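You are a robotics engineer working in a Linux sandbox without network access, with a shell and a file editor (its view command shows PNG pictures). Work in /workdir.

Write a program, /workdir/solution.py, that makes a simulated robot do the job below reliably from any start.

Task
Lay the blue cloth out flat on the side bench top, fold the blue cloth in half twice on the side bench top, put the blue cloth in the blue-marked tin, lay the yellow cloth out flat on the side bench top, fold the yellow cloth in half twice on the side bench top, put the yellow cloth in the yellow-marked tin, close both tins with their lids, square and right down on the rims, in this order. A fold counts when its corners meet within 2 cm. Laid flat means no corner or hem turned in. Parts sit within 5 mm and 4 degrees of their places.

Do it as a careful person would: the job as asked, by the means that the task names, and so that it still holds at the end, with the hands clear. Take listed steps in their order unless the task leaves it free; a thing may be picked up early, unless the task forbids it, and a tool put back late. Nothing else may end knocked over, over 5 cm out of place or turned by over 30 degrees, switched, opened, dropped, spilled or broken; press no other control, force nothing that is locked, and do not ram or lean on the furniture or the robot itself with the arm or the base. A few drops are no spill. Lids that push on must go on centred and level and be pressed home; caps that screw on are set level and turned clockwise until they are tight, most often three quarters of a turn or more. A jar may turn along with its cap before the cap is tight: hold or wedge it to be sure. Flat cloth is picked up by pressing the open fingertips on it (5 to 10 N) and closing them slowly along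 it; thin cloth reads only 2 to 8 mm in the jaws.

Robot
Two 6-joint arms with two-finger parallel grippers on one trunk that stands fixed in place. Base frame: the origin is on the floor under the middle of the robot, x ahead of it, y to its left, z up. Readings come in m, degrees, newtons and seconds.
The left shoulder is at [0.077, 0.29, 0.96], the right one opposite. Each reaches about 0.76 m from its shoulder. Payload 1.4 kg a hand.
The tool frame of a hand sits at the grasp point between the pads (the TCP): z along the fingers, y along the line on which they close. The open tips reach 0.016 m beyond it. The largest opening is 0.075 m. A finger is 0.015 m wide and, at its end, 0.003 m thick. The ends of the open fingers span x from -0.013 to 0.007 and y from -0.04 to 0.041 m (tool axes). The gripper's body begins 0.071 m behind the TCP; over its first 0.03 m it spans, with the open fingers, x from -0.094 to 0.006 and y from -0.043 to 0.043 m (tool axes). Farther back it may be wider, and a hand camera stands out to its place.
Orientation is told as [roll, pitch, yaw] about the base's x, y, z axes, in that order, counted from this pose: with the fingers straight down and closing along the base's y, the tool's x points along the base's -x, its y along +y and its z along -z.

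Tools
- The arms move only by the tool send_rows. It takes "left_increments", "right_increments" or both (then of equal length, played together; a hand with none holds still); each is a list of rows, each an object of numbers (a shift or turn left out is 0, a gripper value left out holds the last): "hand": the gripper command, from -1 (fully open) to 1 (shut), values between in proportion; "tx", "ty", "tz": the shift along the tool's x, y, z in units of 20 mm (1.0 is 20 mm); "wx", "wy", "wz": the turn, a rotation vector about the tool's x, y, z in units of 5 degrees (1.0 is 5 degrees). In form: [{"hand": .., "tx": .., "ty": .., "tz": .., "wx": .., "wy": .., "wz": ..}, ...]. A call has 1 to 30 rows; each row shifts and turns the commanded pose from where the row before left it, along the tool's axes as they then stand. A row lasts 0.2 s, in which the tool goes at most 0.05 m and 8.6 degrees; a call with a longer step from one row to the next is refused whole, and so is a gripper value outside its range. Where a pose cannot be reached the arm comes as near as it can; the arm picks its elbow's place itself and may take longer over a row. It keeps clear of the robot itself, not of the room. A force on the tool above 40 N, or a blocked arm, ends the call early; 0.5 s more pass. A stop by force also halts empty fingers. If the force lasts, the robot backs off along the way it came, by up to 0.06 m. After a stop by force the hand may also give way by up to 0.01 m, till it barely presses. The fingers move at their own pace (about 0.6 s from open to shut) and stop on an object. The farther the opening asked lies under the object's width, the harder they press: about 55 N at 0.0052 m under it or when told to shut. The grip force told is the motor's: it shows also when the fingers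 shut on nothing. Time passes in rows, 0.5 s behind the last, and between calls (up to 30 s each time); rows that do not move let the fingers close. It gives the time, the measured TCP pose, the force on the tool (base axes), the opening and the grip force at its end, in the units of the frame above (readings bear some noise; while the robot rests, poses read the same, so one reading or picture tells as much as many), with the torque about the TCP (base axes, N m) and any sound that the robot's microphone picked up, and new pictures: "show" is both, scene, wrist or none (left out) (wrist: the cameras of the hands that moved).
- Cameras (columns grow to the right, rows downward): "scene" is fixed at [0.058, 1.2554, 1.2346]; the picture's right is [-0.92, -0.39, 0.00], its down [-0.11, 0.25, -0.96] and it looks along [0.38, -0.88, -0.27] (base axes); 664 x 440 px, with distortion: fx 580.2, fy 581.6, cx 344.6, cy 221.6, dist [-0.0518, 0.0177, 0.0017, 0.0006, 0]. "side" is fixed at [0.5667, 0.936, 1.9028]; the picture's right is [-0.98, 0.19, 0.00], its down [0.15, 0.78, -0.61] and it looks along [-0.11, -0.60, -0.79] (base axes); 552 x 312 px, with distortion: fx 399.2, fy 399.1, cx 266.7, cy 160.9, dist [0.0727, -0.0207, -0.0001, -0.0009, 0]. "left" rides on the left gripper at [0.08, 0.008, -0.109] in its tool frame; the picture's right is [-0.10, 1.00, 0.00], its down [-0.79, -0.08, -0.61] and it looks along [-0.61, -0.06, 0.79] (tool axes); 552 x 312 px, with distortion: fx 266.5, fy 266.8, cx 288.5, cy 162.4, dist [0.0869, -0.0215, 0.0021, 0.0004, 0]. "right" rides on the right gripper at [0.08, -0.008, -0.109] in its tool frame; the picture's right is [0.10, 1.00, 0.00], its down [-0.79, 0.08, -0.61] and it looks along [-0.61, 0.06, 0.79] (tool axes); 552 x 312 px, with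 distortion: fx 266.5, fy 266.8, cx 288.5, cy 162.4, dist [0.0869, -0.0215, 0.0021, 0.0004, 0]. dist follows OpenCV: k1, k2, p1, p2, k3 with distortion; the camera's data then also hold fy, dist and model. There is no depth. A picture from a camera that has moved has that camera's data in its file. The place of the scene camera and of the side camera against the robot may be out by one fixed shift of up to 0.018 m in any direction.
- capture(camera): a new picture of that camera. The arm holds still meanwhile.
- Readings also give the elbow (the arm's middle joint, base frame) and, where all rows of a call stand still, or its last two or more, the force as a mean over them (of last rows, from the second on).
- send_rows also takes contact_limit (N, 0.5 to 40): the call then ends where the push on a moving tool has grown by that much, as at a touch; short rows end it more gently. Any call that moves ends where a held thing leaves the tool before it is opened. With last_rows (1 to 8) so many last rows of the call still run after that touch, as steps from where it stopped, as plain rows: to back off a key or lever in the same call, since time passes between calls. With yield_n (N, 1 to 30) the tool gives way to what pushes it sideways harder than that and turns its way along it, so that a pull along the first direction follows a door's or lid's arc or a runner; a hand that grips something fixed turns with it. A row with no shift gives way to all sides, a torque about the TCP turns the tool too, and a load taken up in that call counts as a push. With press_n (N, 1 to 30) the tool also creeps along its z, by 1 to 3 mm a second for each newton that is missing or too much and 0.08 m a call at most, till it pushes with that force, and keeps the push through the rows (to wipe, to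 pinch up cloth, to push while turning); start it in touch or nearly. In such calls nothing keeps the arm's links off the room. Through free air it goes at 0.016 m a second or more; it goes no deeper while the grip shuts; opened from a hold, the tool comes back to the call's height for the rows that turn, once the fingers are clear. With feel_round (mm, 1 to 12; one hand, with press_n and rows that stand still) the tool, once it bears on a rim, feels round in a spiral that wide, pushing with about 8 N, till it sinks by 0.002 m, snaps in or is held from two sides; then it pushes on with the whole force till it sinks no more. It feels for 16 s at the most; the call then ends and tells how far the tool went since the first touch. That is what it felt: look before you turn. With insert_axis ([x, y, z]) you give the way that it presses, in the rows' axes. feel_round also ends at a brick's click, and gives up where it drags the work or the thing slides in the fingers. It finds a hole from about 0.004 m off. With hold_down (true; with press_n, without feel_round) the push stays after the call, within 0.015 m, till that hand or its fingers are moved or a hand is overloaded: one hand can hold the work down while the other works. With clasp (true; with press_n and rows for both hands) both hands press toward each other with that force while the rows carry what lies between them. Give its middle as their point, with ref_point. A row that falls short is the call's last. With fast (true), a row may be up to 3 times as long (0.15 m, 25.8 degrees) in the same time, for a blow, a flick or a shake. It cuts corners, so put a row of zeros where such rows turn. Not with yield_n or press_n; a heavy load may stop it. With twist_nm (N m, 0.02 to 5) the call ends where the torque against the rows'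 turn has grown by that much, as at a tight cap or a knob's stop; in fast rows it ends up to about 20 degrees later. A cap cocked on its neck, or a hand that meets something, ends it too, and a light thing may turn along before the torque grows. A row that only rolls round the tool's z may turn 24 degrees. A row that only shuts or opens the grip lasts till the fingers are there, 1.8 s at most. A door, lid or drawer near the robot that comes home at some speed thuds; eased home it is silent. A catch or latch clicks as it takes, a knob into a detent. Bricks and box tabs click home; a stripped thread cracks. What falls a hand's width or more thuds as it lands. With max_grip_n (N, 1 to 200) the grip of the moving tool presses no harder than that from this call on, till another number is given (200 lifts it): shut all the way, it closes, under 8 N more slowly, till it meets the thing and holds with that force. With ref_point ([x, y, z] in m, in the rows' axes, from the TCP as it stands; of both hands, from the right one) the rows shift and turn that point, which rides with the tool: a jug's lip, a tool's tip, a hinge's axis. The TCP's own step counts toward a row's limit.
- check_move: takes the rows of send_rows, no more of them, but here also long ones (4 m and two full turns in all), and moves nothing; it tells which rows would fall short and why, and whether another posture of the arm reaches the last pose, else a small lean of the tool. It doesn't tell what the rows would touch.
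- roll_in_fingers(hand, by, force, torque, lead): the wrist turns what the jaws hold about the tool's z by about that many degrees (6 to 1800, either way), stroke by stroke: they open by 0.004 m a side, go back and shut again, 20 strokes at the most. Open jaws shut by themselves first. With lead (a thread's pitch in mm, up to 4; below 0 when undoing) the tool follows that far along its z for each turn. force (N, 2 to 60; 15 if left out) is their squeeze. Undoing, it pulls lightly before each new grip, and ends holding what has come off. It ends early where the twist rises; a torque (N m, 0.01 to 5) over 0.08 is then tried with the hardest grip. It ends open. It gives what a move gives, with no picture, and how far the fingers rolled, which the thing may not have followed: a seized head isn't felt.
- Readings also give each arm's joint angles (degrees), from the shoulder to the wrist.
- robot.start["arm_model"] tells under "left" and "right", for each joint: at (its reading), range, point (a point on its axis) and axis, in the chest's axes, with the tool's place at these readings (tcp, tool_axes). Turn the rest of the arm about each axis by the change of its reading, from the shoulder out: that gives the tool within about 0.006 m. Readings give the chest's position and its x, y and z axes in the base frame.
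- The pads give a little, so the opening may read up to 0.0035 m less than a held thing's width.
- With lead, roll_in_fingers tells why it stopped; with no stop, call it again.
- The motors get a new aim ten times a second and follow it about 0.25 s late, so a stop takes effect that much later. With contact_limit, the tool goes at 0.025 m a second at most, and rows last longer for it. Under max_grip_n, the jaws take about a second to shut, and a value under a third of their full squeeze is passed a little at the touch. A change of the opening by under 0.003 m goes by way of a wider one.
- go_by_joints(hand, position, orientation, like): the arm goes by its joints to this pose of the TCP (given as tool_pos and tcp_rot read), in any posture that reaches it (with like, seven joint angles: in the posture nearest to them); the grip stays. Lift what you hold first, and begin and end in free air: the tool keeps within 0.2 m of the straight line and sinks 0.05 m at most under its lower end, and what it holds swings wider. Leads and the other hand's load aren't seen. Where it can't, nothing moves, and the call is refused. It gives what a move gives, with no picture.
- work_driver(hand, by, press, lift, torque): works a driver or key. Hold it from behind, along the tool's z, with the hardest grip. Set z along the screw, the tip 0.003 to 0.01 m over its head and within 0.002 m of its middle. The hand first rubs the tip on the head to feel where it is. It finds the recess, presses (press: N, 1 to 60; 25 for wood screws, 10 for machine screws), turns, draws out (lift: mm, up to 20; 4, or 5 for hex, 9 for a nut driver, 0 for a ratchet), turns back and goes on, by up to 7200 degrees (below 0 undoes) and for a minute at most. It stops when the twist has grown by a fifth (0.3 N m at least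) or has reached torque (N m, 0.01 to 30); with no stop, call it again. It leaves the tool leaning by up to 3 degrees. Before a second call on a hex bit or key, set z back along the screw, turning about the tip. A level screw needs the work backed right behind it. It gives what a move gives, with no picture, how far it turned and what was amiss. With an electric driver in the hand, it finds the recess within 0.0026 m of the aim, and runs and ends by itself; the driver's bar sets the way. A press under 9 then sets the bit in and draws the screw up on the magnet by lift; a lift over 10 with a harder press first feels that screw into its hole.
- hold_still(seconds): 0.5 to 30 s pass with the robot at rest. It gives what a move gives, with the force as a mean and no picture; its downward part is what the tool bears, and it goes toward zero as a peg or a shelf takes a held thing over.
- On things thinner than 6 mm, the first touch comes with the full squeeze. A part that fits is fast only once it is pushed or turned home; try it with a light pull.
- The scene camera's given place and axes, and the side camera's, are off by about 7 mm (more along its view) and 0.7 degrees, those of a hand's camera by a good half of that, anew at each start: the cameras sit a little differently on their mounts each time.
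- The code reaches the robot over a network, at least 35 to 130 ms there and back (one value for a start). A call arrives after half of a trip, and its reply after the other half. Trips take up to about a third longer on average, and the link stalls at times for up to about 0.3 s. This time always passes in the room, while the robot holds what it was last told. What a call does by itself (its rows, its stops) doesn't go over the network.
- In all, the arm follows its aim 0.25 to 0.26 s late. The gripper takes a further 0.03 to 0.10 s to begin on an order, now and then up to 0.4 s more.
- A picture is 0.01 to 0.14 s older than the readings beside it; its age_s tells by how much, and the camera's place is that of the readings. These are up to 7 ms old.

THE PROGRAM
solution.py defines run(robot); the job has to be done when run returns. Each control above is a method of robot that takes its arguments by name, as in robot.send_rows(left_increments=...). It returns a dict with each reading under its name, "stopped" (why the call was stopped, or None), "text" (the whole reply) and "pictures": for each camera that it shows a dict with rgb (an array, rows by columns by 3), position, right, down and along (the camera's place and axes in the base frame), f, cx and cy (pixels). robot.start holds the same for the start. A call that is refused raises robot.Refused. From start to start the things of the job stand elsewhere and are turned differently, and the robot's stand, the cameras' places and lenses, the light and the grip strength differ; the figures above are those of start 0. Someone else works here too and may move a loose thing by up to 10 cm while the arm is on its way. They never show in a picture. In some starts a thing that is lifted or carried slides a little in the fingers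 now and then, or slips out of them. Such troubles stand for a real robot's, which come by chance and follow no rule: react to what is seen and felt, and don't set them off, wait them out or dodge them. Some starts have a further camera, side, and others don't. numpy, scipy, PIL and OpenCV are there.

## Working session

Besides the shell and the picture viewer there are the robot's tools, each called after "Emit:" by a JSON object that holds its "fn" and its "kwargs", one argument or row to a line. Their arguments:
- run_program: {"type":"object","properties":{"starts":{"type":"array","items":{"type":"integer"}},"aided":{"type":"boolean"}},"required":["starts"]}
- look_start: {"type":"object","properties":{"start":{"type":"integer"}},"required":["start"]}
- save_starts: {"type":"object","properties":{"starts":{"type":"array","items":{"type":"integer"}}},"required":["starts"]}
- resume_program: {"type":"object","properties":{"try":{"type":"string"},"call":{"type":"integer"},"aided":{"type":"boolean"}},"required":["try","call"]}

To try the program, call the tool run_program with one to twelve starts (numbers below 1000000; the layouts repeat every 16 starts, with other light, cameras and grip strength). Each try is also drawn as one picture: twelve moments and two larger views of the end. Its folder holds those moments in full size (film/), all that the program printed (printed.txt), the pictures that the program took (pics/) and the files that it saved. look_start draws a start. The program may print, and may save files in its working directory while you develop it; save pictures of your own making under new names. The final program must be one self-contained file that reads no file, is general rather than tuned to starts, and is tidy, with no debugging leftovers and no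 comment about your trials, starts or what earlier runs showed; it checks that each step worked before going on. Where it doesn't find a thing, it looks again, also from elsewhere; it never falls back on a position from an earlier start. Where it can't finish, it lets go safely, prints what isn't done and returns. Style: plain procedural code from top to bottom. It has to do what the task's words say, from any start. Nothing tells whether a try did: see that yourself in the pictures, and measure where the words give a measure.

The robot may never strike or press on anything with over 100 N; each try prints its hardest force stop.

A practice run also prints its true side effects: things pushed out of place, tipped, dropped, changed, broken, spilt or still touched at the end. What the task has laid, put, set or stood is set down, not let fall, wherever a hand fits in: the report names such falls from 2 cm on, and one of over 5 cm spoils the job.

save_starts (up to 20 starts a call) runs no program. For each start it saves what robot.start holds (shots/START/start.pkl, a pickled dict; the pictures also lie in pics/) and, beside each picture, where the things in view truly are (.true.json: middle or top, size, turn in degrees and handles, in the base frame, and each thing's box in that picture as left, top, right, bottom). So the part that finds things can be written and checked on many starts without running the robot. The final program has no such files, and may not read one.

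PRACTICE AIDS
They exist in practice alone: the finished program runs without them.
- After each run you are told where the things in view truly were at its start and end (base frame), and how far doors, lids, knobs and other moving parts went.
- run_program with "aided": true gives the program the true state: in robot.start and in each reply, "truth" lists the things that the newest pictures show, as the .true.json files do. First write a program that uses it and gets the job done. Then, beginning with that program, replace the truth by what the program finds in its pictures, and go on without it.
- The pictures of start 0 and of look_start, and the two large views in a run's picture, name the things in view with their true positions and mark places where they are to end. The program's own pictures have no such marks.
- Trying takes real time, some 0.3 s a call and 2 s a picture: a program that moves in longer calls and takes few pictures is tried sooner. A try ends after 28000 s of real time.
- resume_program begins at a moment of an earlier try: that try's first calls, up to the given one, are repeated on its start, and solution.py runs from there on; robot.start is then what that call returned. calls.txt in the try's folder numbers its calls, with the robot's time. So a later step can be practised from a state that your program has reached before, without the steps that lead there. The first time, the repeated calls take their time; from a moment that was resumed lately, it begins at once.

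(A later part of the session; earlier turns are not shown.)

```bash
cd /workdir; cat > dev/kin.py <<'EOF'
import numpy as np, time, pickle
from scipy.spatial.transform import Rotation as Rot
DOWN=np.diag([-1.,1,-1])
HANDS=('left','right')
ARM={}
def rot(v): return Rot.from_rotvec(v).as_matrix()
def rx(a): c,s=np.cos(a),np.sin(a); return np.array([[1,0,0],[0,c,-s],[0,s,c]])
def ry(a): c,s=np.cos(a),np.sin(a); return np.array([[c,0,s],[0,1,0],[-s,0,c]])
def rz(a): c,s=np.cos(a),np.sin(a); return np.array([[c,-s,0],[s,c,0],[0,0,1]])
def learn(start):
    for h in HANDS:
        m=start['arm_model'][h]; P=np.array(m['point']); A=np.array(m['axis']); T=np.array(m['tool_axes']).T
        wrist=P[5]+A[5]*((P[6]-P[5])@A[5])
        ARM[h]=dict(base=np.array([P[0][0],P[0][1],P[1][2]])+np.round(start['chest position'],3),
            off=np.linalg.norm((P[1]-P[0])[:2]),l1=np.linalg.norm(P[3]-P[1]),l2=np.linalg.norm(P[4]-P[3]),l3=np.linalg.norm(wrist-P[4]),
            tcp=T.T@(np.array(m['tcp'])-wrist))
# own joint coordinates: heading, upper arm from vertical, elbow bend, wrist pitch, wrist swing, roll
LO=np.radians([-140,-88,2-13.76,-88+13.76,-88,-118]); HI=np.radians([140,118,175-13.76,88+13.76,88,118])
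def frames(h,q):
    a=ARM[h]; R1=rz(q[0]); s=a['base']+R1[:,0]*a['off']
    R2=R1@ry(q[1]); e=s+R2[:,2]*a['l1']; R3=R2@ry(q[2]); w=e+R3[:,2]*a['l2']; R4=R3@ry(q[3]); c=w+R4[:,2]*a['l3']
    R5=R4@rx(q[4]); R6=R5@rz(q[5])
    return [a['base'],s,e,w,c,c],[R1[:,2],R1[:,1],R1[:,1],R1[:,1],R4[:,0],R5[:,2]],c+R6@a['tcp'],R6
def fk(h,q): return frames(h,q)[2:]
def ik(h,p,R):
    a=ARM[h]; c=p-R@a['tcp']-a['base']; q0=np.arctan2(c[1],c[0]); M=rz(-q0)@R
    q4=-np.arcsin(np.clip(M[1,2],-1,1)); pit=np.arctan2(M[0,2],M[2,2])%(2*np.pi); q5=np.arctan2(M[1,0],M[1,1])
    r=np.hypot(c[0],c[1])-a['off']-a['l3']*np.sin(pit); z=c[2]-a['l3']*np.cos(pit)
    k=(r*r+z*z-a['l1']**2-a['l2']**2)/(2*a['l1']*a['l2'])
    if abs(k)>1: return None
    q2=np.arccos(k); q1=np.arctan2(r,z)-np.arctan2(a['l2']*np.sin(q2),a['l1']+a['l2']*k)
    return np.array([q0,q1,q2,pit-q1-q2,q4,q5])
def ok(h,p,R,m=3):
    q=ik(h,p,R); m=np.radians(m)
    return q is not None and np.all(q>LO+m) and np.all(q<HI-m) and q[2]>np.radians(15)
def pose(r,h):
    return np.array(r[h+'_tool_pos']), Rot.from_euler('xyz',r[h+'_tcp_rot'],degrees=True).as_matrix()@DOWN
def eul(R): return Rot.from_matrix(R@DOWN).as_euler('xyz',degrees=True)
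def ori(yaw,tilt=0,tdir=None):
    """yaw: heading the camera faces; tilt: fingers lean toward tdir"""
    tdir=yaw if tdir is None else tdir
    t=np.radians(tdir)
    return rot(np.radians(tilt)*np.array([np.sin(t),-np.cos(t),0]))@rz(np.radians(yaw))@DOWN
S={}
def init(robot):
    learn(robot.start); S.update(robot=robot,r=robot.start,cmd={h:pose(robot.start,h) for h in HANDS},log=[],shots=[])
def torows(h,path,grip=None):
    p,R=S['cmd'][h]; out=[]
    for i,(p1,R1) in enumerate(path):
        t=R.T@(p1-p)/0.02; w=np.degrees(Rot.from_matrix(R.T@R1).as_rotvec())/5
        d={k:float(v) for k,v in zip(('tx','ty','tz','wx','wy','wz'),np.r_[t,w])}
        if grip is not None: d['hand']=float(grip[i] if np.ndim(grip) else grip)
        out.append(d); p,R=p1,R1
    S['cmd'][h]=(p,R)
    return out
def play(paths,grips={},**kw):
    n=max(len(p) for p in paths.values())
    for i in range(0,n,30):
        a={h+'_increments':torows(h,(list(p)+[p[-1]]*n)[i:min(n,i+30)],(grips[h][i:i+30] if np.ndim(grips[h]) else grips[h]) if h in grips else None) for h,p in paths.items()}
        t=time.time(); t0=S['r']['time']
        r=S['robot'].send_rows(**a,**kw); S['r']=r
        S['log'].append(dict(cmd=dict(S['cmd']),r={k:v for k,v in r.items() if k not in('pictures','text')},hands=list(paths),real=time.time()-t))
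        if r['stopped']: print('STOPPED',r['stopped']); break
    return r
def line(a,b,n):
    rv=Rot.from_matrix(a[1].T@b[1]).as_rotvec()
    return [(a[0]+(b[0]-a[0])*i/n,a[1]@rot(rv*i/n)) for i in range(1,n+1)]
def nsteps(a,b,v):
    return int(max(1,np.ceil(np.linalg.norm(b[0]-a[0])/v),np.ceil(np.degrees(Rot.from_matrix(a[1].T@b[1]).magnitude())/8)))
def move(goals,v=0.04,grips={},hold=0,**kw):
    goals={h:(np.array(g[0],float),g[1]) for h,g in goals.items()}
    n=max(nsteps(S['cmd'][h],g,v) for h,g in goals.items())
    return play({h:line(S['cmd'][h],g,n)+[g]*hold for h,g in goals.items()},grips,**kw)
def jmove(goals,grips={},hold=0,**kw):
    paths={}
    for h,g in goals.items():
        q0=ik(h,*S['cmd'][h]); q1=ik(h,np.array(g[0],float),g[1]); n=1
        while True:
            path=[fk(h,q0+(q1-q0)*i/n) for i in range(n+1)]
            if all(nsteps(path[i],path[i+1],0.045)==1 for i in range(n)): break
            n+=1
        paths[h]=path[1:]+[path[-1]]*hold
    return play(paths,grips,**kw)
def shot(cam,tag=''):
    r=S['robot'].capture(camera=cam); p=dict(r['pictures'][cam]); p.update(cam=cam,tag=tag,truth=r.get('truth'),r={k:v for k,v in S['r'].items() if k not in('pictures','text','truth')},cmd=dict(S['cmd']))
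    S['shots'].append(p); return p
def dump(): pickle.dump(dict(log=S['log'],shots=S['shots'],start=S['robot'].start),open('data.pkl','wb'))
def stat(h,tag=''):
    r=S['r']; print(tag,h,'t',r['time'],'real %.1f'%S['log'][-1]['real'],'cmd',np.round(S['cmd'][h][0],4),'pos',r[h+'_tool_pos'],r[h+'_tcp_rot'],'F',r.get(h+'_mean force',r[h+'_contact_force']),'gap',r[h+'_finger_gap'],r[h+'_gripper_force'])
EOF
python3 - <<'EOF'
import sys; sys.path.insert(0,'/workdir/dev')
from kin import *
for s in (0,1,2):
    st=pickle.load(open(f'/workdir/shots/{s}/start.pkl','rb')); learn(st)
    for h in HANDS:
        print({k:np.round(v,4) for k,v in ARM[h].items()}); p,R=pose(st,h); q=ik(h,p,R); print(np.degrees(q).round(2),st['arm_model'][h]['at'],np.abs(fk(h,q)[0]-p).max(),np.abs(fk(h,q)[1]-R).max())
for s in range(16):
    st=pickle.load(open(f'/workdir/shots/{s}/start.pkl','rb'))
    for h in HANDS:
        c=st['pictures'][h]; p,R=pose(st,h)
        print(s,h,(R.T@(c['position']-p)).round(4),(R.T@c['along']).round(3),(R.T@c['right']).round(3),c['f'],c['cx'],c['cy'],c['dist'],c['rgb'].shape)
EOF
cat > solution.py <<'EOF'
import sys; sys.path.insert(0,'/workdir/dev')
from kin import *
def run(robot):
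    init(robot)
    rng=np.random.default_rng(1)
    T={t['name']:t for t in robot.start['truth']}
    tin=np.array(T['strapped tin pair']['centre']); bench=T['side bench top']['top']
    park={'left':(np.array([0.25,0.5,0.98]),ori(45,10)),'right':(np.array([0.25,-0.5,0.98]),ori(-45,10))}
    for h in HANDS:
        jmove(park)
        c=robot.start['pictures'][h]; p,R=pose(robot.start,h); cp=R.T@(c['position']-p); ca=R.T@(c['along']-0.3*c['down']); ca/=np.linalg.norm(ca)
        n=0
        while n<45:
            p=np.array([rng.uniform(0.25,bench[0]+0.1),rng.uniform(-0.25,0.2) if h=='left' else rng.uniform(-0.5,0.1),rng.uniform(0.84,1.0)])
            R=ori(rng.uniform(-150,150),rng.uniform(0,45),rng.uniform(-180,180))
            if not ok(h,p,R,6): continue
            C=p+R@cp; d=R@ca
            if d[2]>-0.6: continue
            X=C+d*(0.73-C[2])/d[2]
            if np.linalg.norm((X-tin)[:2])>0.14: continue
            q0=ik(h,*S['cmd'][h]); q1=ik(h,p,R)
            if min(fk(h,q0+(q1-q0)*t)[0][2] for t in np.linspace(0,1,10))<0.83: continue
            jmove({h:(p,R)},hold=3); n+=1
            shot(h)
    dump()
EOF
```

```text
{'base': array([0.06, 0.3 , 0.96]), 'off': np.float64(0.02), 'l1': np.float64(0.264), 'l2': np.float64(0.2522), 'l3': np.float64(0.0739), 'tcp': array([ 0.0439, -0.    ,  0.1663])}
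[-30.15  14.43  71.05  94.35   0.48 -29.75] [30.12, 14.38, 0.0, 84.86, 80.57, 89.5, 29.77] 2.220446049250313e-16 2.220446049250313e-16
{'base': array([ 0.06, -0.3 ,  0.96]), 'off': np.float64(0.02), 'l1': np.float64(0.264), 'l2': np.float64(0.2523), 'l3': np.float64(0.074), 'tcp': array([ 0.0439, -0.    ,  0.1664])}
[-35.48  23.62  68.84  86.61   0.45 -34.88] [-35.45, 23.66, 0.0, 82.56, 72.89, 90.45, -34.84] 1.1102230246251565e-16 2.220446049250313e-16
{'base': array([0.06, 0.3 , 0.96]), 'off': np.float64(0.02), 'l1': np.float64(0.264), 'l2': np.float64(0.2522), 'l3': np.float64(0.074), 'tcp': array([ 0.044 , -0.    ,  0.1662])}
[-18.85  17.01  78.12  84.37  -0.38 -18.25] [18.84, 17.04, 0.0, 91.82, 70.66, 90.41, 18.31] 2.220446049250313e-16 1.9949319973733282e-16
{'base': array([ 0.06, -0.3 ,  0.96]), 'off': np.float64(0.02), 'l1': np.float64(0.264), 'l2': np.float64(0.2523), 'l3': np.float64(0.0739), 'tcp': array([0.044 , 0.    , 0.1663])}
[-27.91   5.67  87.99  87.31   0.73 -27.31] [-27.89, 5.7, 0.0, 101.72, 73.55, 90.68, -27.3] 3.3306690738754696e-16 2.740863092043355e-16
{'base': array([0.06, 0.3 , 0.96]), 'off': np.float64(0.02), 'l1': np.float64(0.264), 'l2': np.float64(0.2522), 'l3': np.float64(0.074), 'tcp': array([4.400e-02, 1.000e-04, 1.663e-01])}
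[-30.21  13.86  69.43  96.12  -0.57 -29.61] [30.19, 13.85, 0.0, 83.22, 82.34, 90.6, 29.62] 5.551115123125783e-17 2.220446049250313e-16
{'base': array([ 0.06, -0.3 ,  0.96]), 'off': np.float64(0.02), 'l1': np.float64(0.264), 'l2': np.float64(0.2523), 'l3': np.float64(0.0741), 'tcp': array([ 0.044 , -0.    ,  0.1663])}
[-3.316e+01  6.020e+00  7.861e+01  9.531e+01  8.000e-02 -3.256e+01] [-33.1, 5.99, 0.0, 92.43, 81.49, 90.07, -32.54] 2.220446049250313e-16 3.3306690738754696e-16
0 left [ 0.0809  0.0075 -0.1092] [-0.61 -0.06  0.79] [-0.098  0.995  0.   ] 266.5 288.5 162.4 [ 0.0869 -0.0215  0.0021  0.0004  0.    ] (312, 552, 3)
0 right [ 0.0801 -0.0076 -0.1098] [-0.61   0.059  0.79 ] [ 0.096  0.995 -0.001] 266.5 288.5 162.4 [ 0.0869 -0.0215  0.0021  0.0004  0.    ] (312, 552, 3)
1 left [ 0.0802  0.0075 -0.1093] [-0.609 -0.058  0.791] [-0.096  0.995 -0.002] 266.5 288.5 162.4 [ 0.0869 -0.0215  0.0021  0.0004  0.    ] (312, 552, 3)
1 right [ 0.0799 -0.0075 -0.1094] [-0.61   0.061  0.79 ] [ 0.098  0.995 -0.002] 266.5 288.5 162.4 [ 0.0869 -0.0215  0.0021  0.0004  0.    ] (312, 552, 3)
2 left [ 0.0804  0.0082 -0.1092] [-0.609 -0.058  0.791] [-0.097  0.995 -0.002] 266.5 288.5 162.4 [ 0.0869 -0.0215  0.0021  0.0004  0.    ] (312, 552, 3)
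2 right [ 0.0799 -0.0078 -0.1095] [-0.61   0.061  0.79 ] [ 0.098  0.995 -0.001] 266.5 288.5 162.4 [ 0.0869 -0.0215  0.0021  0.0004  0.    ] (312, 552, 3)
3 left [ 0.0807  0.0074 -0.1094] [-0.609 -0.059  0.791] [-0.096  0.995  0.   ] 266.5 288.5 162.4 [ 0.0869 -0.0215  0.0021  0.0004  0.    ] (312, 552, 3)
3 right [ 0.0796 -0.0077 -0.1098] [-0.608  0.06   0.791] [ 0.098  0.995 -0.   ] 266.5 288.5 162.4 [ 0.0869 -0.0215  0.0021  0.0004  0.    ] (312, 552, 3)
4 left [ 0.0796  0.0073 -0.1092] [-0.611 -0.058  0.79 ] [-0.097  0.995 -0.002] 266.5 288.5 162.4 [ 0.0869 -0.0215  0.0021  0.0004  0.    ] (312, 552, 3)
4 right [ 0.0804 -0.0078 -0.1094] [-0.612  0.061  0.789] [ 0.097  0.995 -0.002] 266.5 288.5 162.4 [ 0.0869 -0.0215  0.0021  0.0004  0.    ] (312, 552, 3)
5 left [ 0.0808  0.0079 -0.1091] [-0.61  -0.059  0.79 ] [-0.098  0.995 -0.001] 266.5 288.5 162.4 [ 0.0869 -0.0215  0.0021  0.0004  0.    ] (312, 552, 3)
5 right [ 0.0797 -0.0077 -0.1088] [-0.61  0.06  0.79] [ 0.097  0.995 -0.   ] 266.5 288.5 162.4 [ 0.0869 -0.0215  0.0021  0.0004  0.    ] (312, 552, 3)
6 left [ 0.0807  0.0078 -0.1095] [-0.609 -0.059  0.791] [-0.097  0.995 -0.001] 266.5 288.5 162.4 [ 0.0869 -0.0215  0.0021  0.0004  0.    ] (312, 552, 3)
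6 right [ 0.0799 -0.0077 -0.1094] [-0.609  0.062  0.791] [ 0.099  0.995 -0.002] 266.5 288.5 162.4 [ 0.0869 -0.0215  0.0021  0.0004  0.    ] (312, 552, 3)
7 left [ 0.0805  0.0083 -0.109 ] [-0.609 -0.059  0.791] [-0.098  0.995 -0.001] 266.5 288.5 162.4 [ 0.0869 -0.0215  0.0021  0.0004  0.    ] (312, 552, 3)
7 right [ 0.08   -0.0079 -0.1093] [-0.61  0.06  0.79] [ 0.097  0.995 -0.001] 266.5 288.5 162.4 [ 0.0869 -0.0215  0.0021  0.0004  0.    ] (312, 552, 3)
8 left [ 0.0808  0.0078 -0.1094] [-0.608 -0.06   0.791] [-0.096  0.995  0.002] 266.5 288.5 162.4 [ 0.0869 -0.0215  0.0021  0.0004  0.    ] (312, 552, 3)
8 right [ 0.0799 -0.0076 -0.1098] [-0.609  0.06   0.791] [0.099 0.995 0.001] 266.5 288.5 162.4 [ 0.0869 -0.0215  0.0021  0.0004  0.    ] (312, 552, 3)
9 left [ 0.0794  0.0084 -0.1094] [-0.609 -0.061  0.791] [-0.098  0.995  0.001] 266.5 288.5 162.4 [ 0.0869 -0.0215  0.0021  0.0004  0.    ] (312, 552, 3)
9 right [ 0.0787 -0.0078 -0.1073] [-0.61   0.058  0.79 ] [0.096 0.995 0.001] 266.5 288.5 162.4 [ 0.0869 -0.0215  0.0021  0.0004  0.    ] (312, 552, 3)
10 left [ 0.0802  0.0084 -0.1093] [-0.61 -0.06  0.79] [-0.098  0.995 -0.   ] 266.5 288.5 162.4 [ 0.0869 -0.0215  0.0021  0.0004  0.    ] (312, 552, 3)
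10 right [ 0.0801 -0.008  -0.1094] [-0.61  0.06  0.79] [ 0.098  0.995 -0.   ] 266.5 288.5 162.4 [ 0.0869 -0.0215  0.0021  0.0004  0.    ] (312, 552, 3)
11 left [ 0.0801  0.0082 -0.1092] [-0.609 -0.059  0.791] [-0.096  0.995 -0.001] 266.5 288.5 162.4 [ 0.0869 -0.0215  0.0021  0.0004  0.    ] (312, 552, 3)
11 right [ 0.0802 -0.0079 -0.1096] [-0.61   0.06   0.791] [0.099 0.995 0.   ] 266.5 288.5 162.4 [ 0.0869 -0.0215  0.0021  0.0004  0.    ] (312, 552, 3)
12 left [ 0.0796  0.0086 -0.1091] [-0.609 -0.059  0.791] [-0.097  0.995 -0.   ] 266.5 288.5 162.4 [ 0.0869 -0.0215  0.0021  0.0004  0.    ] (312, 552, 3)
12 right [ 0.0805 -0.0081 -0.1095] [-0.608  0.06   0.791] [ 0.097  0.995 -0.001] 266.5 288.5 162.4 [ 0.0869 -0.0215  0.0021  0.0004  0.    ] (312, 552, 3)
13 left [ 0.0794  0.0073 -0.1094] [-0.609 -0.058  0.791] [-0.096  0.995 -0.   ] 266.5 288.5 162.4 [ 0.0869 -0.0215  0.0021  0.0004  0.    ] (312, 552, 3)
13 right [ 0.0805 -0.008  -0.1094] [-0.609  0.06   0.791] [0.099 0.995 0.   ] 266.5 288.5 162.4 [ 0.0869 -0.0215  0.0021  0.0004  0.    ] (312, 552, 3)
14 left [ 0.0803  0.0069 -0.1092] [-0.61  -0.061  0.79 ] [-0.098  0.995  0.001] 266.5 288.5 162.4 [ 0.0869 -0.0215  0.0021  0.0004  0.    ] (312, 552, 3)
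14 right [ 0.0801 -0.0074 -0.1096] [-0.61   0.059  0.79 ] [0.098 0.995 0.001] 266.5 288.5 162.4 [ 0.0869 -0.0215  0.0021  0.0004  0.    ] (312, 552, 3)
15 left [ 0.0808  0.0079 -0.1093] [-0.609 -0.06   0.791] [-0.097  0.995  0.   ] 266.5 288.5 162.4 [ 0.0869 -0.0215  0.0021  0.0004  0.    ] (312, 552, 3)
15 right [ 0.0796 -0.0078 -0.1095] [-0.609  0.06   0.791] [ 0.097  0.995 -0.001] 266.5 288.5 162.4 [ 0.0869 -0.0215  0.0021  0.0004  0.    ] (312, 552, 3)
```

Emit:
{"fn": "run_program", "kwargs": {
  "starts": [2,7],
  "aided": true
}}

```text
start 2: the program ran to its end; ended at 323 s after 184 calls; force stops 0; side effects: none; picture: runs/003_start2/film.png
truly, at the start (base frame, m): blue cloth middle [0.307, 0.226, 0.745], its own corners [[0.269, 0.335, 0.731], [0.321, 0.257, 0.731], [0.359, 0.08, 0.731], [0.24, 0.247, 0.733]], 42% lying open; side bench top top [0.484, -0.04, 0.73], turned -90.0 degrees; blue-marked tin top [0.354, -0.22, 0.733], turned -90.0 degrees; yellow cloth middle [0.537, 0.342, 0.744], its own corners [[0.426, 0.349, 0.731], [0.479, 0.336, 0.731], [0.64, 0.364, 0.731], [0.564, 0.425, 0.731]], 31% lying open; yellow-marked tin top [0.536, -0.22, 0.733], turned -90.0 degrees; square tin lid middle [0.396, -0.425, 0.747], turned -178.0 degrees; square tin lid middle [0.645, -0.42, 0.747], turned 7.0 degrees; strapped tin pair middle [0.445, -0.22, 0.75], turned -90.0 degrees
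truly, at the end (base frame, m): blue cloth middle [0.307, 0.226, 0.745], its own corners [[0.269, 0.335, 0.731], [0.321, 0.257, 0.731], [0.359, 0.08, 0.731], [0.24, 0.247, 0.733]], 42% lying open; side bench top top [0.484, -0.04, 0.73], turned -90.0 degrees; blue-marked tin top [0.354, -0.22, 0.733], turned -90.0 degrees; yellow cloth middle [0.537, 0.342, 0.744], its own corners [[0.426, 0.349, 0.731], [0.479, 0.336, 0.731], [0.64, 0.364, 0.731], [0.564, 0.425, 0.731]], 31% lying open; yellow-marked tin top [0.536, -0.22, 0.733], turned -90.0 degrees; square tin lid middle [0.396, -0.425, 0.747], turned -178.0 degrees; square tin lid middle [0.645, -0.42, 0.747], turned 7.0 degrees; strapped tin pair middle [0.445, -0.22, 0.75], turned -90.0 degrees

start 7: the program ran to its end; ended at 318 s after 184 calls; force stops 0; side effects: none; picture: runs/003_start7/film.png
truly, at the start (base frame, m): blue cloth middle [0.321, 0.336, 0.748], its own corners [[0.307, 0.439, 0.731], [0.319, 0.364, 0.731], [0.355, 0.255, 0.731], [0.27, 0.391, 0.731]], 30% lying open; side bench top top [0.484, -0.04, 0.73], turned -90.0 degrees; blue-marked tin top [0.354, -0.22, 0.733], turned -90.0 degrees; yellow cloth middle [0.598, 0.325, 0.744], its own corners [[0.49, 0.326, 0.735], [0.536, 0.302, 0.731], [0.724, 0.27, 0.731], [0.629, 0.424, 0.731]], 37% lying open; yellow-marked tin top [0.536, -0.22, 0.733], turned -90.0 degrees; square tin lid middle [0.344, -0.415, 0.747], turned -94.0 degrees; square tin lid middle [0.62, -0.419, 0.747], turned -96.0 degrees; strapped tin pair middle [0.445, -0.22, 0.75], turned -90.0 degrees
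truly, at the end (base frame, m): blue cloth middle [0.321, 0.336, 0.748], its own corners [[0.307, 0.439, 0.731], [0.319, 0.364, 0.731], [0.355, 0.255, 0.731], [0.27, 0.391, 0.731]], 30% lying open; side bench top top [0.484, -0.04, 0.73], turned -90.0 degrees; blue-marked tin top [0.354, -0.22, 0.733], turned -90.0 degrees; yellow cloth middle [0.598, 0.325, 0.744], its own corners [[0.49, 0.326, 0.735], [0.536, 0.302, 0.731], [0.724, 0.27, 0.731], [0.629, 0.424, 0.731]], 37% lying open; yellow-marked tin top [0.536, -0.22, 0.733], turned -90.0 degrees; square tin lid middle [0.344, -0.415, 0.747], turned -94.0 degrees; square tin lid middle [0.62, -0.419, 0.747], turned -96.0 degrees; strapped tin pair middle [0.445, -0.22, 0.75], turned -90.0 degrees
```

```bash
cd /workdir; python3 - <<'EOF'
import sys; sys.path.insert(0,'/workdir/dev')
from kin import *
import cv2
np.set_printoptions(precision=2,suppress=True,linewidth=160)
ims=[]
for run in ('003_start2','003_start7'):
    D=pickle.load(open(f'runs/{run}/data.pkl','rb')); learn(D['start'])
    print(run,sum(l['real'] for l in D['log']))
    for h in HANDS:
        L=[l for l in D['log'] if l['hands']==[h]]
        qc=np.degrees([ik(h,*l['cmd'][h]) for l in L]); qm=np.degrees([ik(h,*pose(l['r'],h)) for l in L])
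        e=(qm-qc)[1:]; dq=qc[1:]-qc[:-1]
        for j in range(6):
            m=np.abs(dq[:,j])>4
            A=np.c_[np.ones(m.sum()),np.sign(dq[m,j]),qc[1:][m,j]/90]; x=np.linalg.lstsq(A,e[m,j],rcond=None)[0]
            print(h,j,x,'res',(e[m,j]-A@x).std().round(2))
    ims+=[cv2.cvtColor(D['shots'][i]['rgb'],cv2.COLOR_RGB2BGR) for i in (3,10,20,50,60,70)]
cv2.imwrite('view/a.png',np.vstack([np.hstack(ims[i*3:i*3+3]) for i in range(4)]))
EOF
```

```text
003_start2 186.30864238739014
left 0 [ 0.37 -0.18  0.73] res 0.19
left 1 [-0.29 -1.5   1.03] res 0.39
left 2 [ 0.57 -0.78 -0.68] res 0.63
left 3 [ 1.02 -0.65 -1.35] res 0.42
left 4 [-0.06 -0.7  -0.85] res 0.12
left 5 [-0.12 -0.56  0.01] res 0.17
right 0 [ 0.03 -0.22 -0.19] res 0.24
right 1 [-0.05 -0.98  0.21] res 0.23
right 2 [-0.27 -0.97  0.52] res 0.35
right 3 [ 0.57 -0.38 -0.94] res 0.28
right 4 [ 0.03 -0.69 -1.31] res 0.11
right 5 [-0.09 -0.68 -0.11] res 0.36
003_start7 194.41820859909058
left 0 [ 0.39 -0.28  0.78] res 0.16
left 1 [-0.09 -1.42  0.74] res 0.35
left 2 [-0.07 -0.97  0.34] res 0.54
left 3 [-0.15 -0.61  0.05] res 0.33
left 4 [-0.02 -0.73 -0.59] res 0.12
left 5 [-0.08 -0.64 -0.1 ] res 0.15
right 0 [ 0.05 -0.24 -0.09] res 0.18
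right 1 [-0.2  -1.07  0.47] res 0.28
right 2 [ 0.5  -0.75 -0.16] res 0.28
right 3 [ 0.47 -0.48 -0.78] res 0.23
right 4 [ 0.01 -0.66 -0.92] res 0.12
right 5 [-0.01 -0.68 -0.16] res 0.29
```

View /workdir/view/a.png

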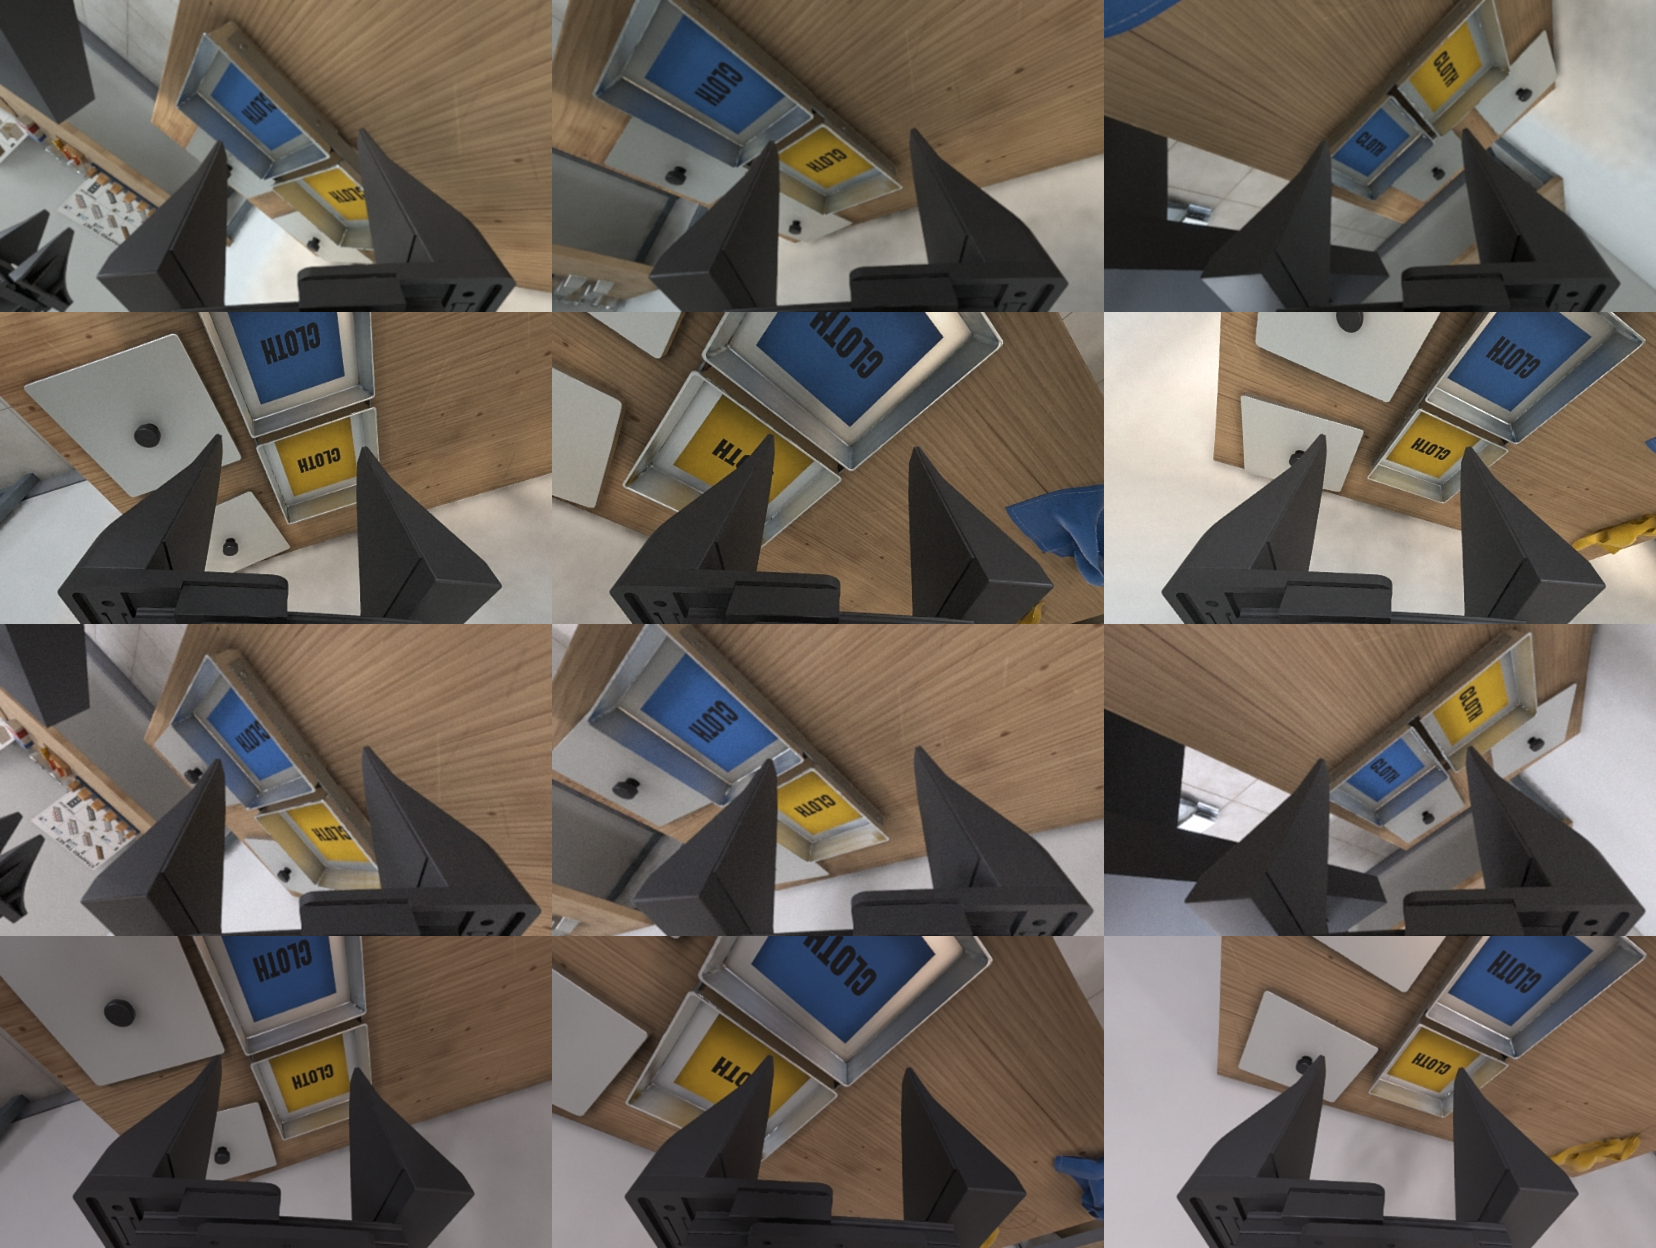

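```bash
cd /workdir; cat >> dev/kin.py <<'EOF'
def truth(name,cams=('side',)):
    for c in cams:
        p=shot(c)
        for t in p['truth']:
            if t['name']==name: return t
def gripval(gap): return 1-2*gap/0.075
EOF
cat > dev/sheet.py <<'EOF'
import sys,pickle,cv2,numpy as np
def sheet(ims,cols,path,w=None):
    w=w or ims[0].shape[1]; ims=[cv2.resize(i,(w,int(i.shape[0]*w/i.shape[1])),interpolation=cv2.INTER_AREA if w<i.shape[1] else cv2.INTER_CUBIC) for i in ims]
    rows=[]
    for k in range(0,len(ims),cols):
        r=ims[k:k+cols]; H=max(i.shape[0] for i in r)
        r=[np.pad(i,((0,H-i.shape[0]),(0,0),(0,0))) for i in r]+[np.zeros((H,w,3),np.uint8)]*(cols-len(r)); rows.append(np.hstack(r))
    cv2.imwrite(path,cv2.cvtColor(np.vstack(rows),cv2.COLOR_RGB2BGR))
def label(im,t):
    im=im.copy(); cv2.putText(im,t,(3,14),0,0.5,(0,0,0),3); cv2.putText(im,t,(3,14),0,0.5,(255,255,255),1); return im
if __name__=='__main__':
    D=pickle.load(open(f'/workdir/runs/{sys.argv[1]}/data.pkl','rb'))
    cond=sys.argv[2] if len(sys.argv)>2 else 'True'
    ims=[label(s['rgb'],f"{i} {s['tag']}") for i,s in enumerate(D['shots']) if eval(cond,dict(i=i,cam=s['cam'],tag=s['tag']))]
    sheet(ims,int(sys.argv[3]) if len(sys.argv)>3 else 3,'/workdir/view/a.png',int(sys.argv[4]) if len(sys.argv)>4 else 480)
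EOF
cat > solution.py <<'EOF'
import sys; sys.path.insert(0,'/workdir/dev')
from kin import *
def run(robot):
    init(robot); h='left'
    def tr(tag):
        t=truth('blue cloth'); print(tag,t and (t['own_corners'],t['lies_open'],t['top_z'])); return t
    c=np.array([0.352,0.105,0.0]); R=ori(0,0)
    jmove({h:(c+[0,0,0.80],R),'right':(np.array([0.33,-0.25,0.86]),ori(80,45))},grips={h:gripval(0.04)}); shot(h,'above'); stat(h)
    move({h:(c+[0,0,0.725],R)},v=0.01,hold=2); stat(h); shot(h,'down'); shot('right')
    play({h:[S['cmd'][h]]*8},{h:np.linspace(gripval(0.04),1,8)}); stat(h); shot(h,'shut'); tr('shut')
    move({h:(c+[0,0,0.80],R)},v=0.02,hold=2); stat(h); shot(h,'up'); shot('right'); tr('up')
    move({h:(c+[0.05,-0.05,1.1],ori(0,30))},v=0.03,hold=2); stat(h); shot(h,'high'); shot('right'); shot('scene'); tr('high')
    move({h:(c+[0.2,-0.05,1.0],ori(0,30))},v=0.03); stat(h); tr('out')
    move({h:(c+[-0.08,-0.05,0.76],ori(0,0))},v=0.03); stat(h); tr('laid'); shot('scene')
    play({h:[S['cmd'][h]]*3},{h:-1}); stat(h)
    move({h:(c+[-0.1,-0.05,0.96],ori(0,0))},v=0.03); stat(h); tr('free'); shot(h); shot('right'); shot('scene')
    dump()
EOF
```

```text
(no output)
```

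Emit:
{"fn": "run_program", "kwargs": {
  "starts": [2],
  "aided": true
}}

```text
start 2: the program ran to its end; ended at 28 s after 28 calls; force stops 0; side effects: none; picture: runs/004_start2/film.png
truly, at the start (base frame, m): blue cloth middle [0.307, 0.226, 0.745], its own corners [[0.269, 0.335, 0.731], [0.321, 0.257, 0.731], [0.359, 0.08, 0.731], [0.24, 0.247, 0.733]], 42% lying open; side bench top top [0.484, -0.04, 0.73], turned -90.0 degrees; blue-marked tin top [0.354, -0.22, 0.733], turned -90.0 degrees; yellow cloth middle [0.537, 0.342, 0.744], its own corners [[0.426, 0.349, 0.731], [0.479, 0.336, 0.731], [0.64, 0.364, 0.731], [0.564, 0.425, 0.731]], 31% lying open; yellow-marked tin top [0.536, -0.22, 0.733], turned -90.0 degrees; square tin lid middle [0.396, -0.425, 0.747], turned -178.0 degrees; square tin lid middle [0.645, -0.42, 0.747], turned 7.0 degrees; strapped tin pair middle [0.445, -0.22, 0.75], turned -90.0 degrees
truly, at the end (base frame, m): blue cloth middle [0.371, 0.088, 0.74], its own corners [[0.501, 0.083, 0.731], [0.35, 0.046, 0.731], [0.212, 0.082, 0.75], [0.332, 0.142, 0.731]], 41% lying open; side bench top top [0.484, -0.04, 0.73], turned -90.0 degrees; blue-marked tin top [0.354, -0.22, 0.733], turned -90.0 degrees; yellow cloth middle [0.537, 0.342, 0.744], its own corners [[0.426, 0.349, 0.731], [0.479, 0.336, 0.731], [0.64, 0.364, 0.731], [0.564, 0.425, 0.731]], 31% lying open; yellow-marked tin top [0.536, -0.22, 0.733], turned -90.0 degrees; square tin lid middle [0.396, -0.425, 0.747], turned -178.0 degrees; square tin lid middle [0.645, -0.42, 0.747], turned 7.0 degrees; strapped tin pair middle [0.445, -0.22, 0.75], turned -90.0 degrees
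 left t 3.0 real 1.5 cmd [0.352 0.105 0.8  ] pos [0.3551, 0.1037, 0.8076] [0.2, -0.7, -0.4] F [-0.1, -0.2, 1.1] gap 0.04 0.0
 left t 5.6 real 2.2 cmd [0.352 0.105 0.725] pos [0.3544, 0.103, 0.7469] [-0.2, -0.3, -0.2] F [-0.69, 1.79, 9.38] gap 0.0398 0.1
 left t 13.2 real 10.6 cmd [0.352 0.105 0.725] pos [0.3553, 0.099, 0.7464] [-1.5, -0.2, -0.2] F [-1.37, 1.45, 11.04] gap 0.0013 52.3
shut ([[0.275, 0.335, 0.731], [0.321, 0.257, 0.731], [0.361, 0.1, 0.73], [0.237, 0.246, 0.733]], 0.41, 0.779)
 left t 15.1 real 2.9 cmd [0.352 0.105 0.8  ] pos [0.3459, 0.1066, 0.7902] [0.1, 1.5, -0.2] F [-0.59, 0.21, -0.88] gap 0.0013 52.1
up ([[0.274, 0.335, 0.731], [0.321, 0.257, 0.731], [0.352, 0.108, 0.772], [0.231, 0.241, 0.733]], 0.39, 0.785)
 left t 18.5 real 6.6 cmd [0.402 0.055 1.1  ] pos [0.3986, 0.0555, 1.1022] [-1.3, -30.1, 0.2] F [-1.96, 2.19, -1.74] gap 0.0013 52.1
high ([[0.436, 0.096, 0.769], [0.47, 0.045, 0.895], [0.41, 0.056, 1.09], [0.394, 0.014, 0.877]], 0.14, 1.091)
 left t 20.6 real 3.7 cmd [0.552 0.055 1.   ] pos [0.5129, 0.0562, 1.026] [0.2, -30.6, 0.7] F [-1.4, 1.2, 0.0] gap 0.0013 52.1
out ([[0.498, 0.087, 0.731], [0.577, 0.046, 0.817], [0.523, 0.055, 1.015], [0.507, 0.011, 0.802]], 0.14, 1.015)
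 left t 24.1 real 7.9 cmd [0.272 0.055 0.76 ] pos [0.2413, 0.0553, 0.7879] [0.1, -1.4, -0.3] F [0.4, 0.3, 1.0] gap 0.0013 52.3
laid ([[0.501, 0.082, 0.731], [0.35, 0.046, 0.73], [0.251, 0.058, 0.77], [0.332, 0.142, 0.731]], 0.38, 0.779)
 left t 25.8 real 3.0 cmd [0.272 0.055 0.76 ] pos [0.241, 0.0545, 0.7876] [-0.3, -1.1, -0.2] F [0.05, 0.23, 0.85] gap 0.0746 0.1
 left t 27.8 real 1.1 cmd [0.252 0.055 0.96 ] pos [0.2218, 0.0544, 0.9719] [-0.3, -1.0, -0.1] F [0.7, -0.4, -0.1] gap 0.0746 0.0
free ([[0.501, 0.083, 0.731], [0.35, 0.046, 0.731], [0.212, 0.082, 0.75], [0.332, 0.142, 0.731]], 0.41, 0.77)
```

```bash
cd /workdir; python3 dev/sheet.py $(ls runs | tail -1) "cam!='side'"
```

```text
(no output)
```

View /workdir/view/a.png

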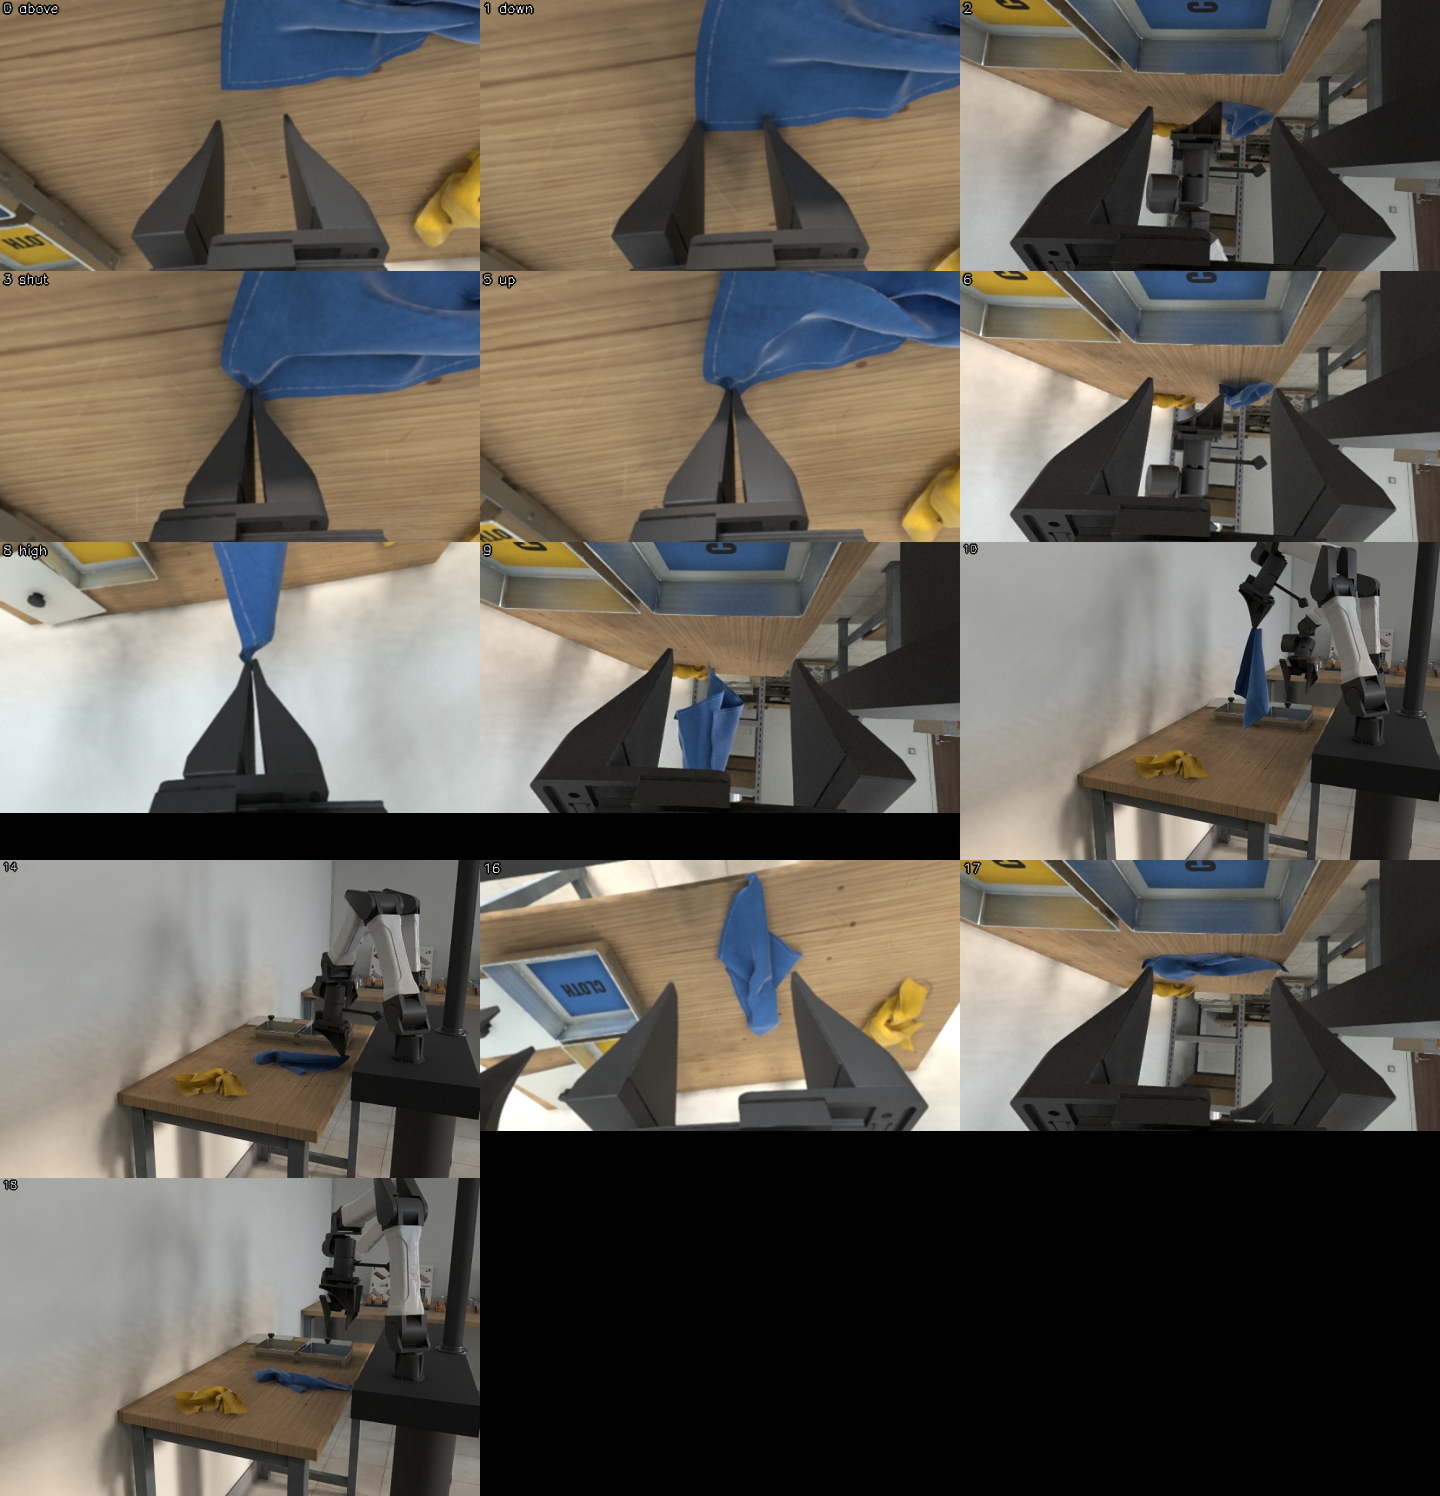

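```bash
cd /workdir
cat > dev/vis.py <<'EOF'
import numpy as np, cv2
def campose(p): 
    R=np.array([p['right'],p['down'],p['along']]).T; u,_,v=np.linalg.svd(R); return np.array(p['position']),u@v
def project(p,C,R,X):
    Y=(np.asarray(X)-C)@R; z=np.maximum(Y[...,2],1e-3); x=Y[...,0]/z; y=Y[...,1]/z
    k1,k2,p1,p2,k3=p['dist']; r=np.minimum(x*x+y*y,2.5); g=1+k1*r+k2*r*r+k3*r**3
    return np.stack([p['f']*(x*g+2*p1*x*y+p2*(r+2*x*x))+p['cx'],p['fy']*(y*g+p1*(r+2*y*y)+2*p2*x*y)+p['cy']],-1)
def rays(p,uv):
    K=np.array([[p['f'],0,p['cx']],[0,p['fy'],p['cy']],[0,0,1]])
    n=cv2.undistortPointsIter(np.asarray(uv,float).reshape(-1,1,2),K,np.array(p['dist']),None,None,(3,30,1e-6)).reshape(-1,2)
    return np.c_[n,np.ones(len(n))]
def onplane(C,R,d,z):
    w=d@R.T; return C+w*((z-C[2])/w[:,2])[:,None]
def ortho(p,C,R,box,res,z=0.73,img=None):
    xs=np.arange(box[0],box[1],res); ys=np.arange(box[2],box[3],res)
    X=np.stack(np.broadcast_arrays(xs[:,None],ys[None,:],z),-1); uv=project(p,C,R,X).astype(np.float32)
    return cv2.remap(p['rgb'] if img is None else img,uv[...,0],uv[...,1],cv2.INTER_LINEAR)
EOF
python3 - <<'EOF'
import sys; sys.path.insert(0,'/workdir/dev')
from kin import *; from vis import *; from sheet import *
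D=pickle.load(open('runs/003_start7/data.pkl','rb')); ims=[]
for i in (3,10,20,25,50,60):
    s=D['shots'][i]; C,R=campose(s); box=(0.2,0.78,-0.45,0.3)
    g=np.log(s['rgb'].astype(np.float32).mean(2)+5); hp=cv2.GaussianBlur(g,(0,0),0.8)-cv2.GaussianBlur(g,(0,0),5)
    ims.append(cv2.cvtColor(ortho(s,C,R,box,0.0015,img=np.clip(128+hp*1500,0,255).astype(np.uint8)),cv2.COLOR_GRAY2RGB))
sheet(ims,3,'view/a.png')
EOF
```

```text
(no output)
```

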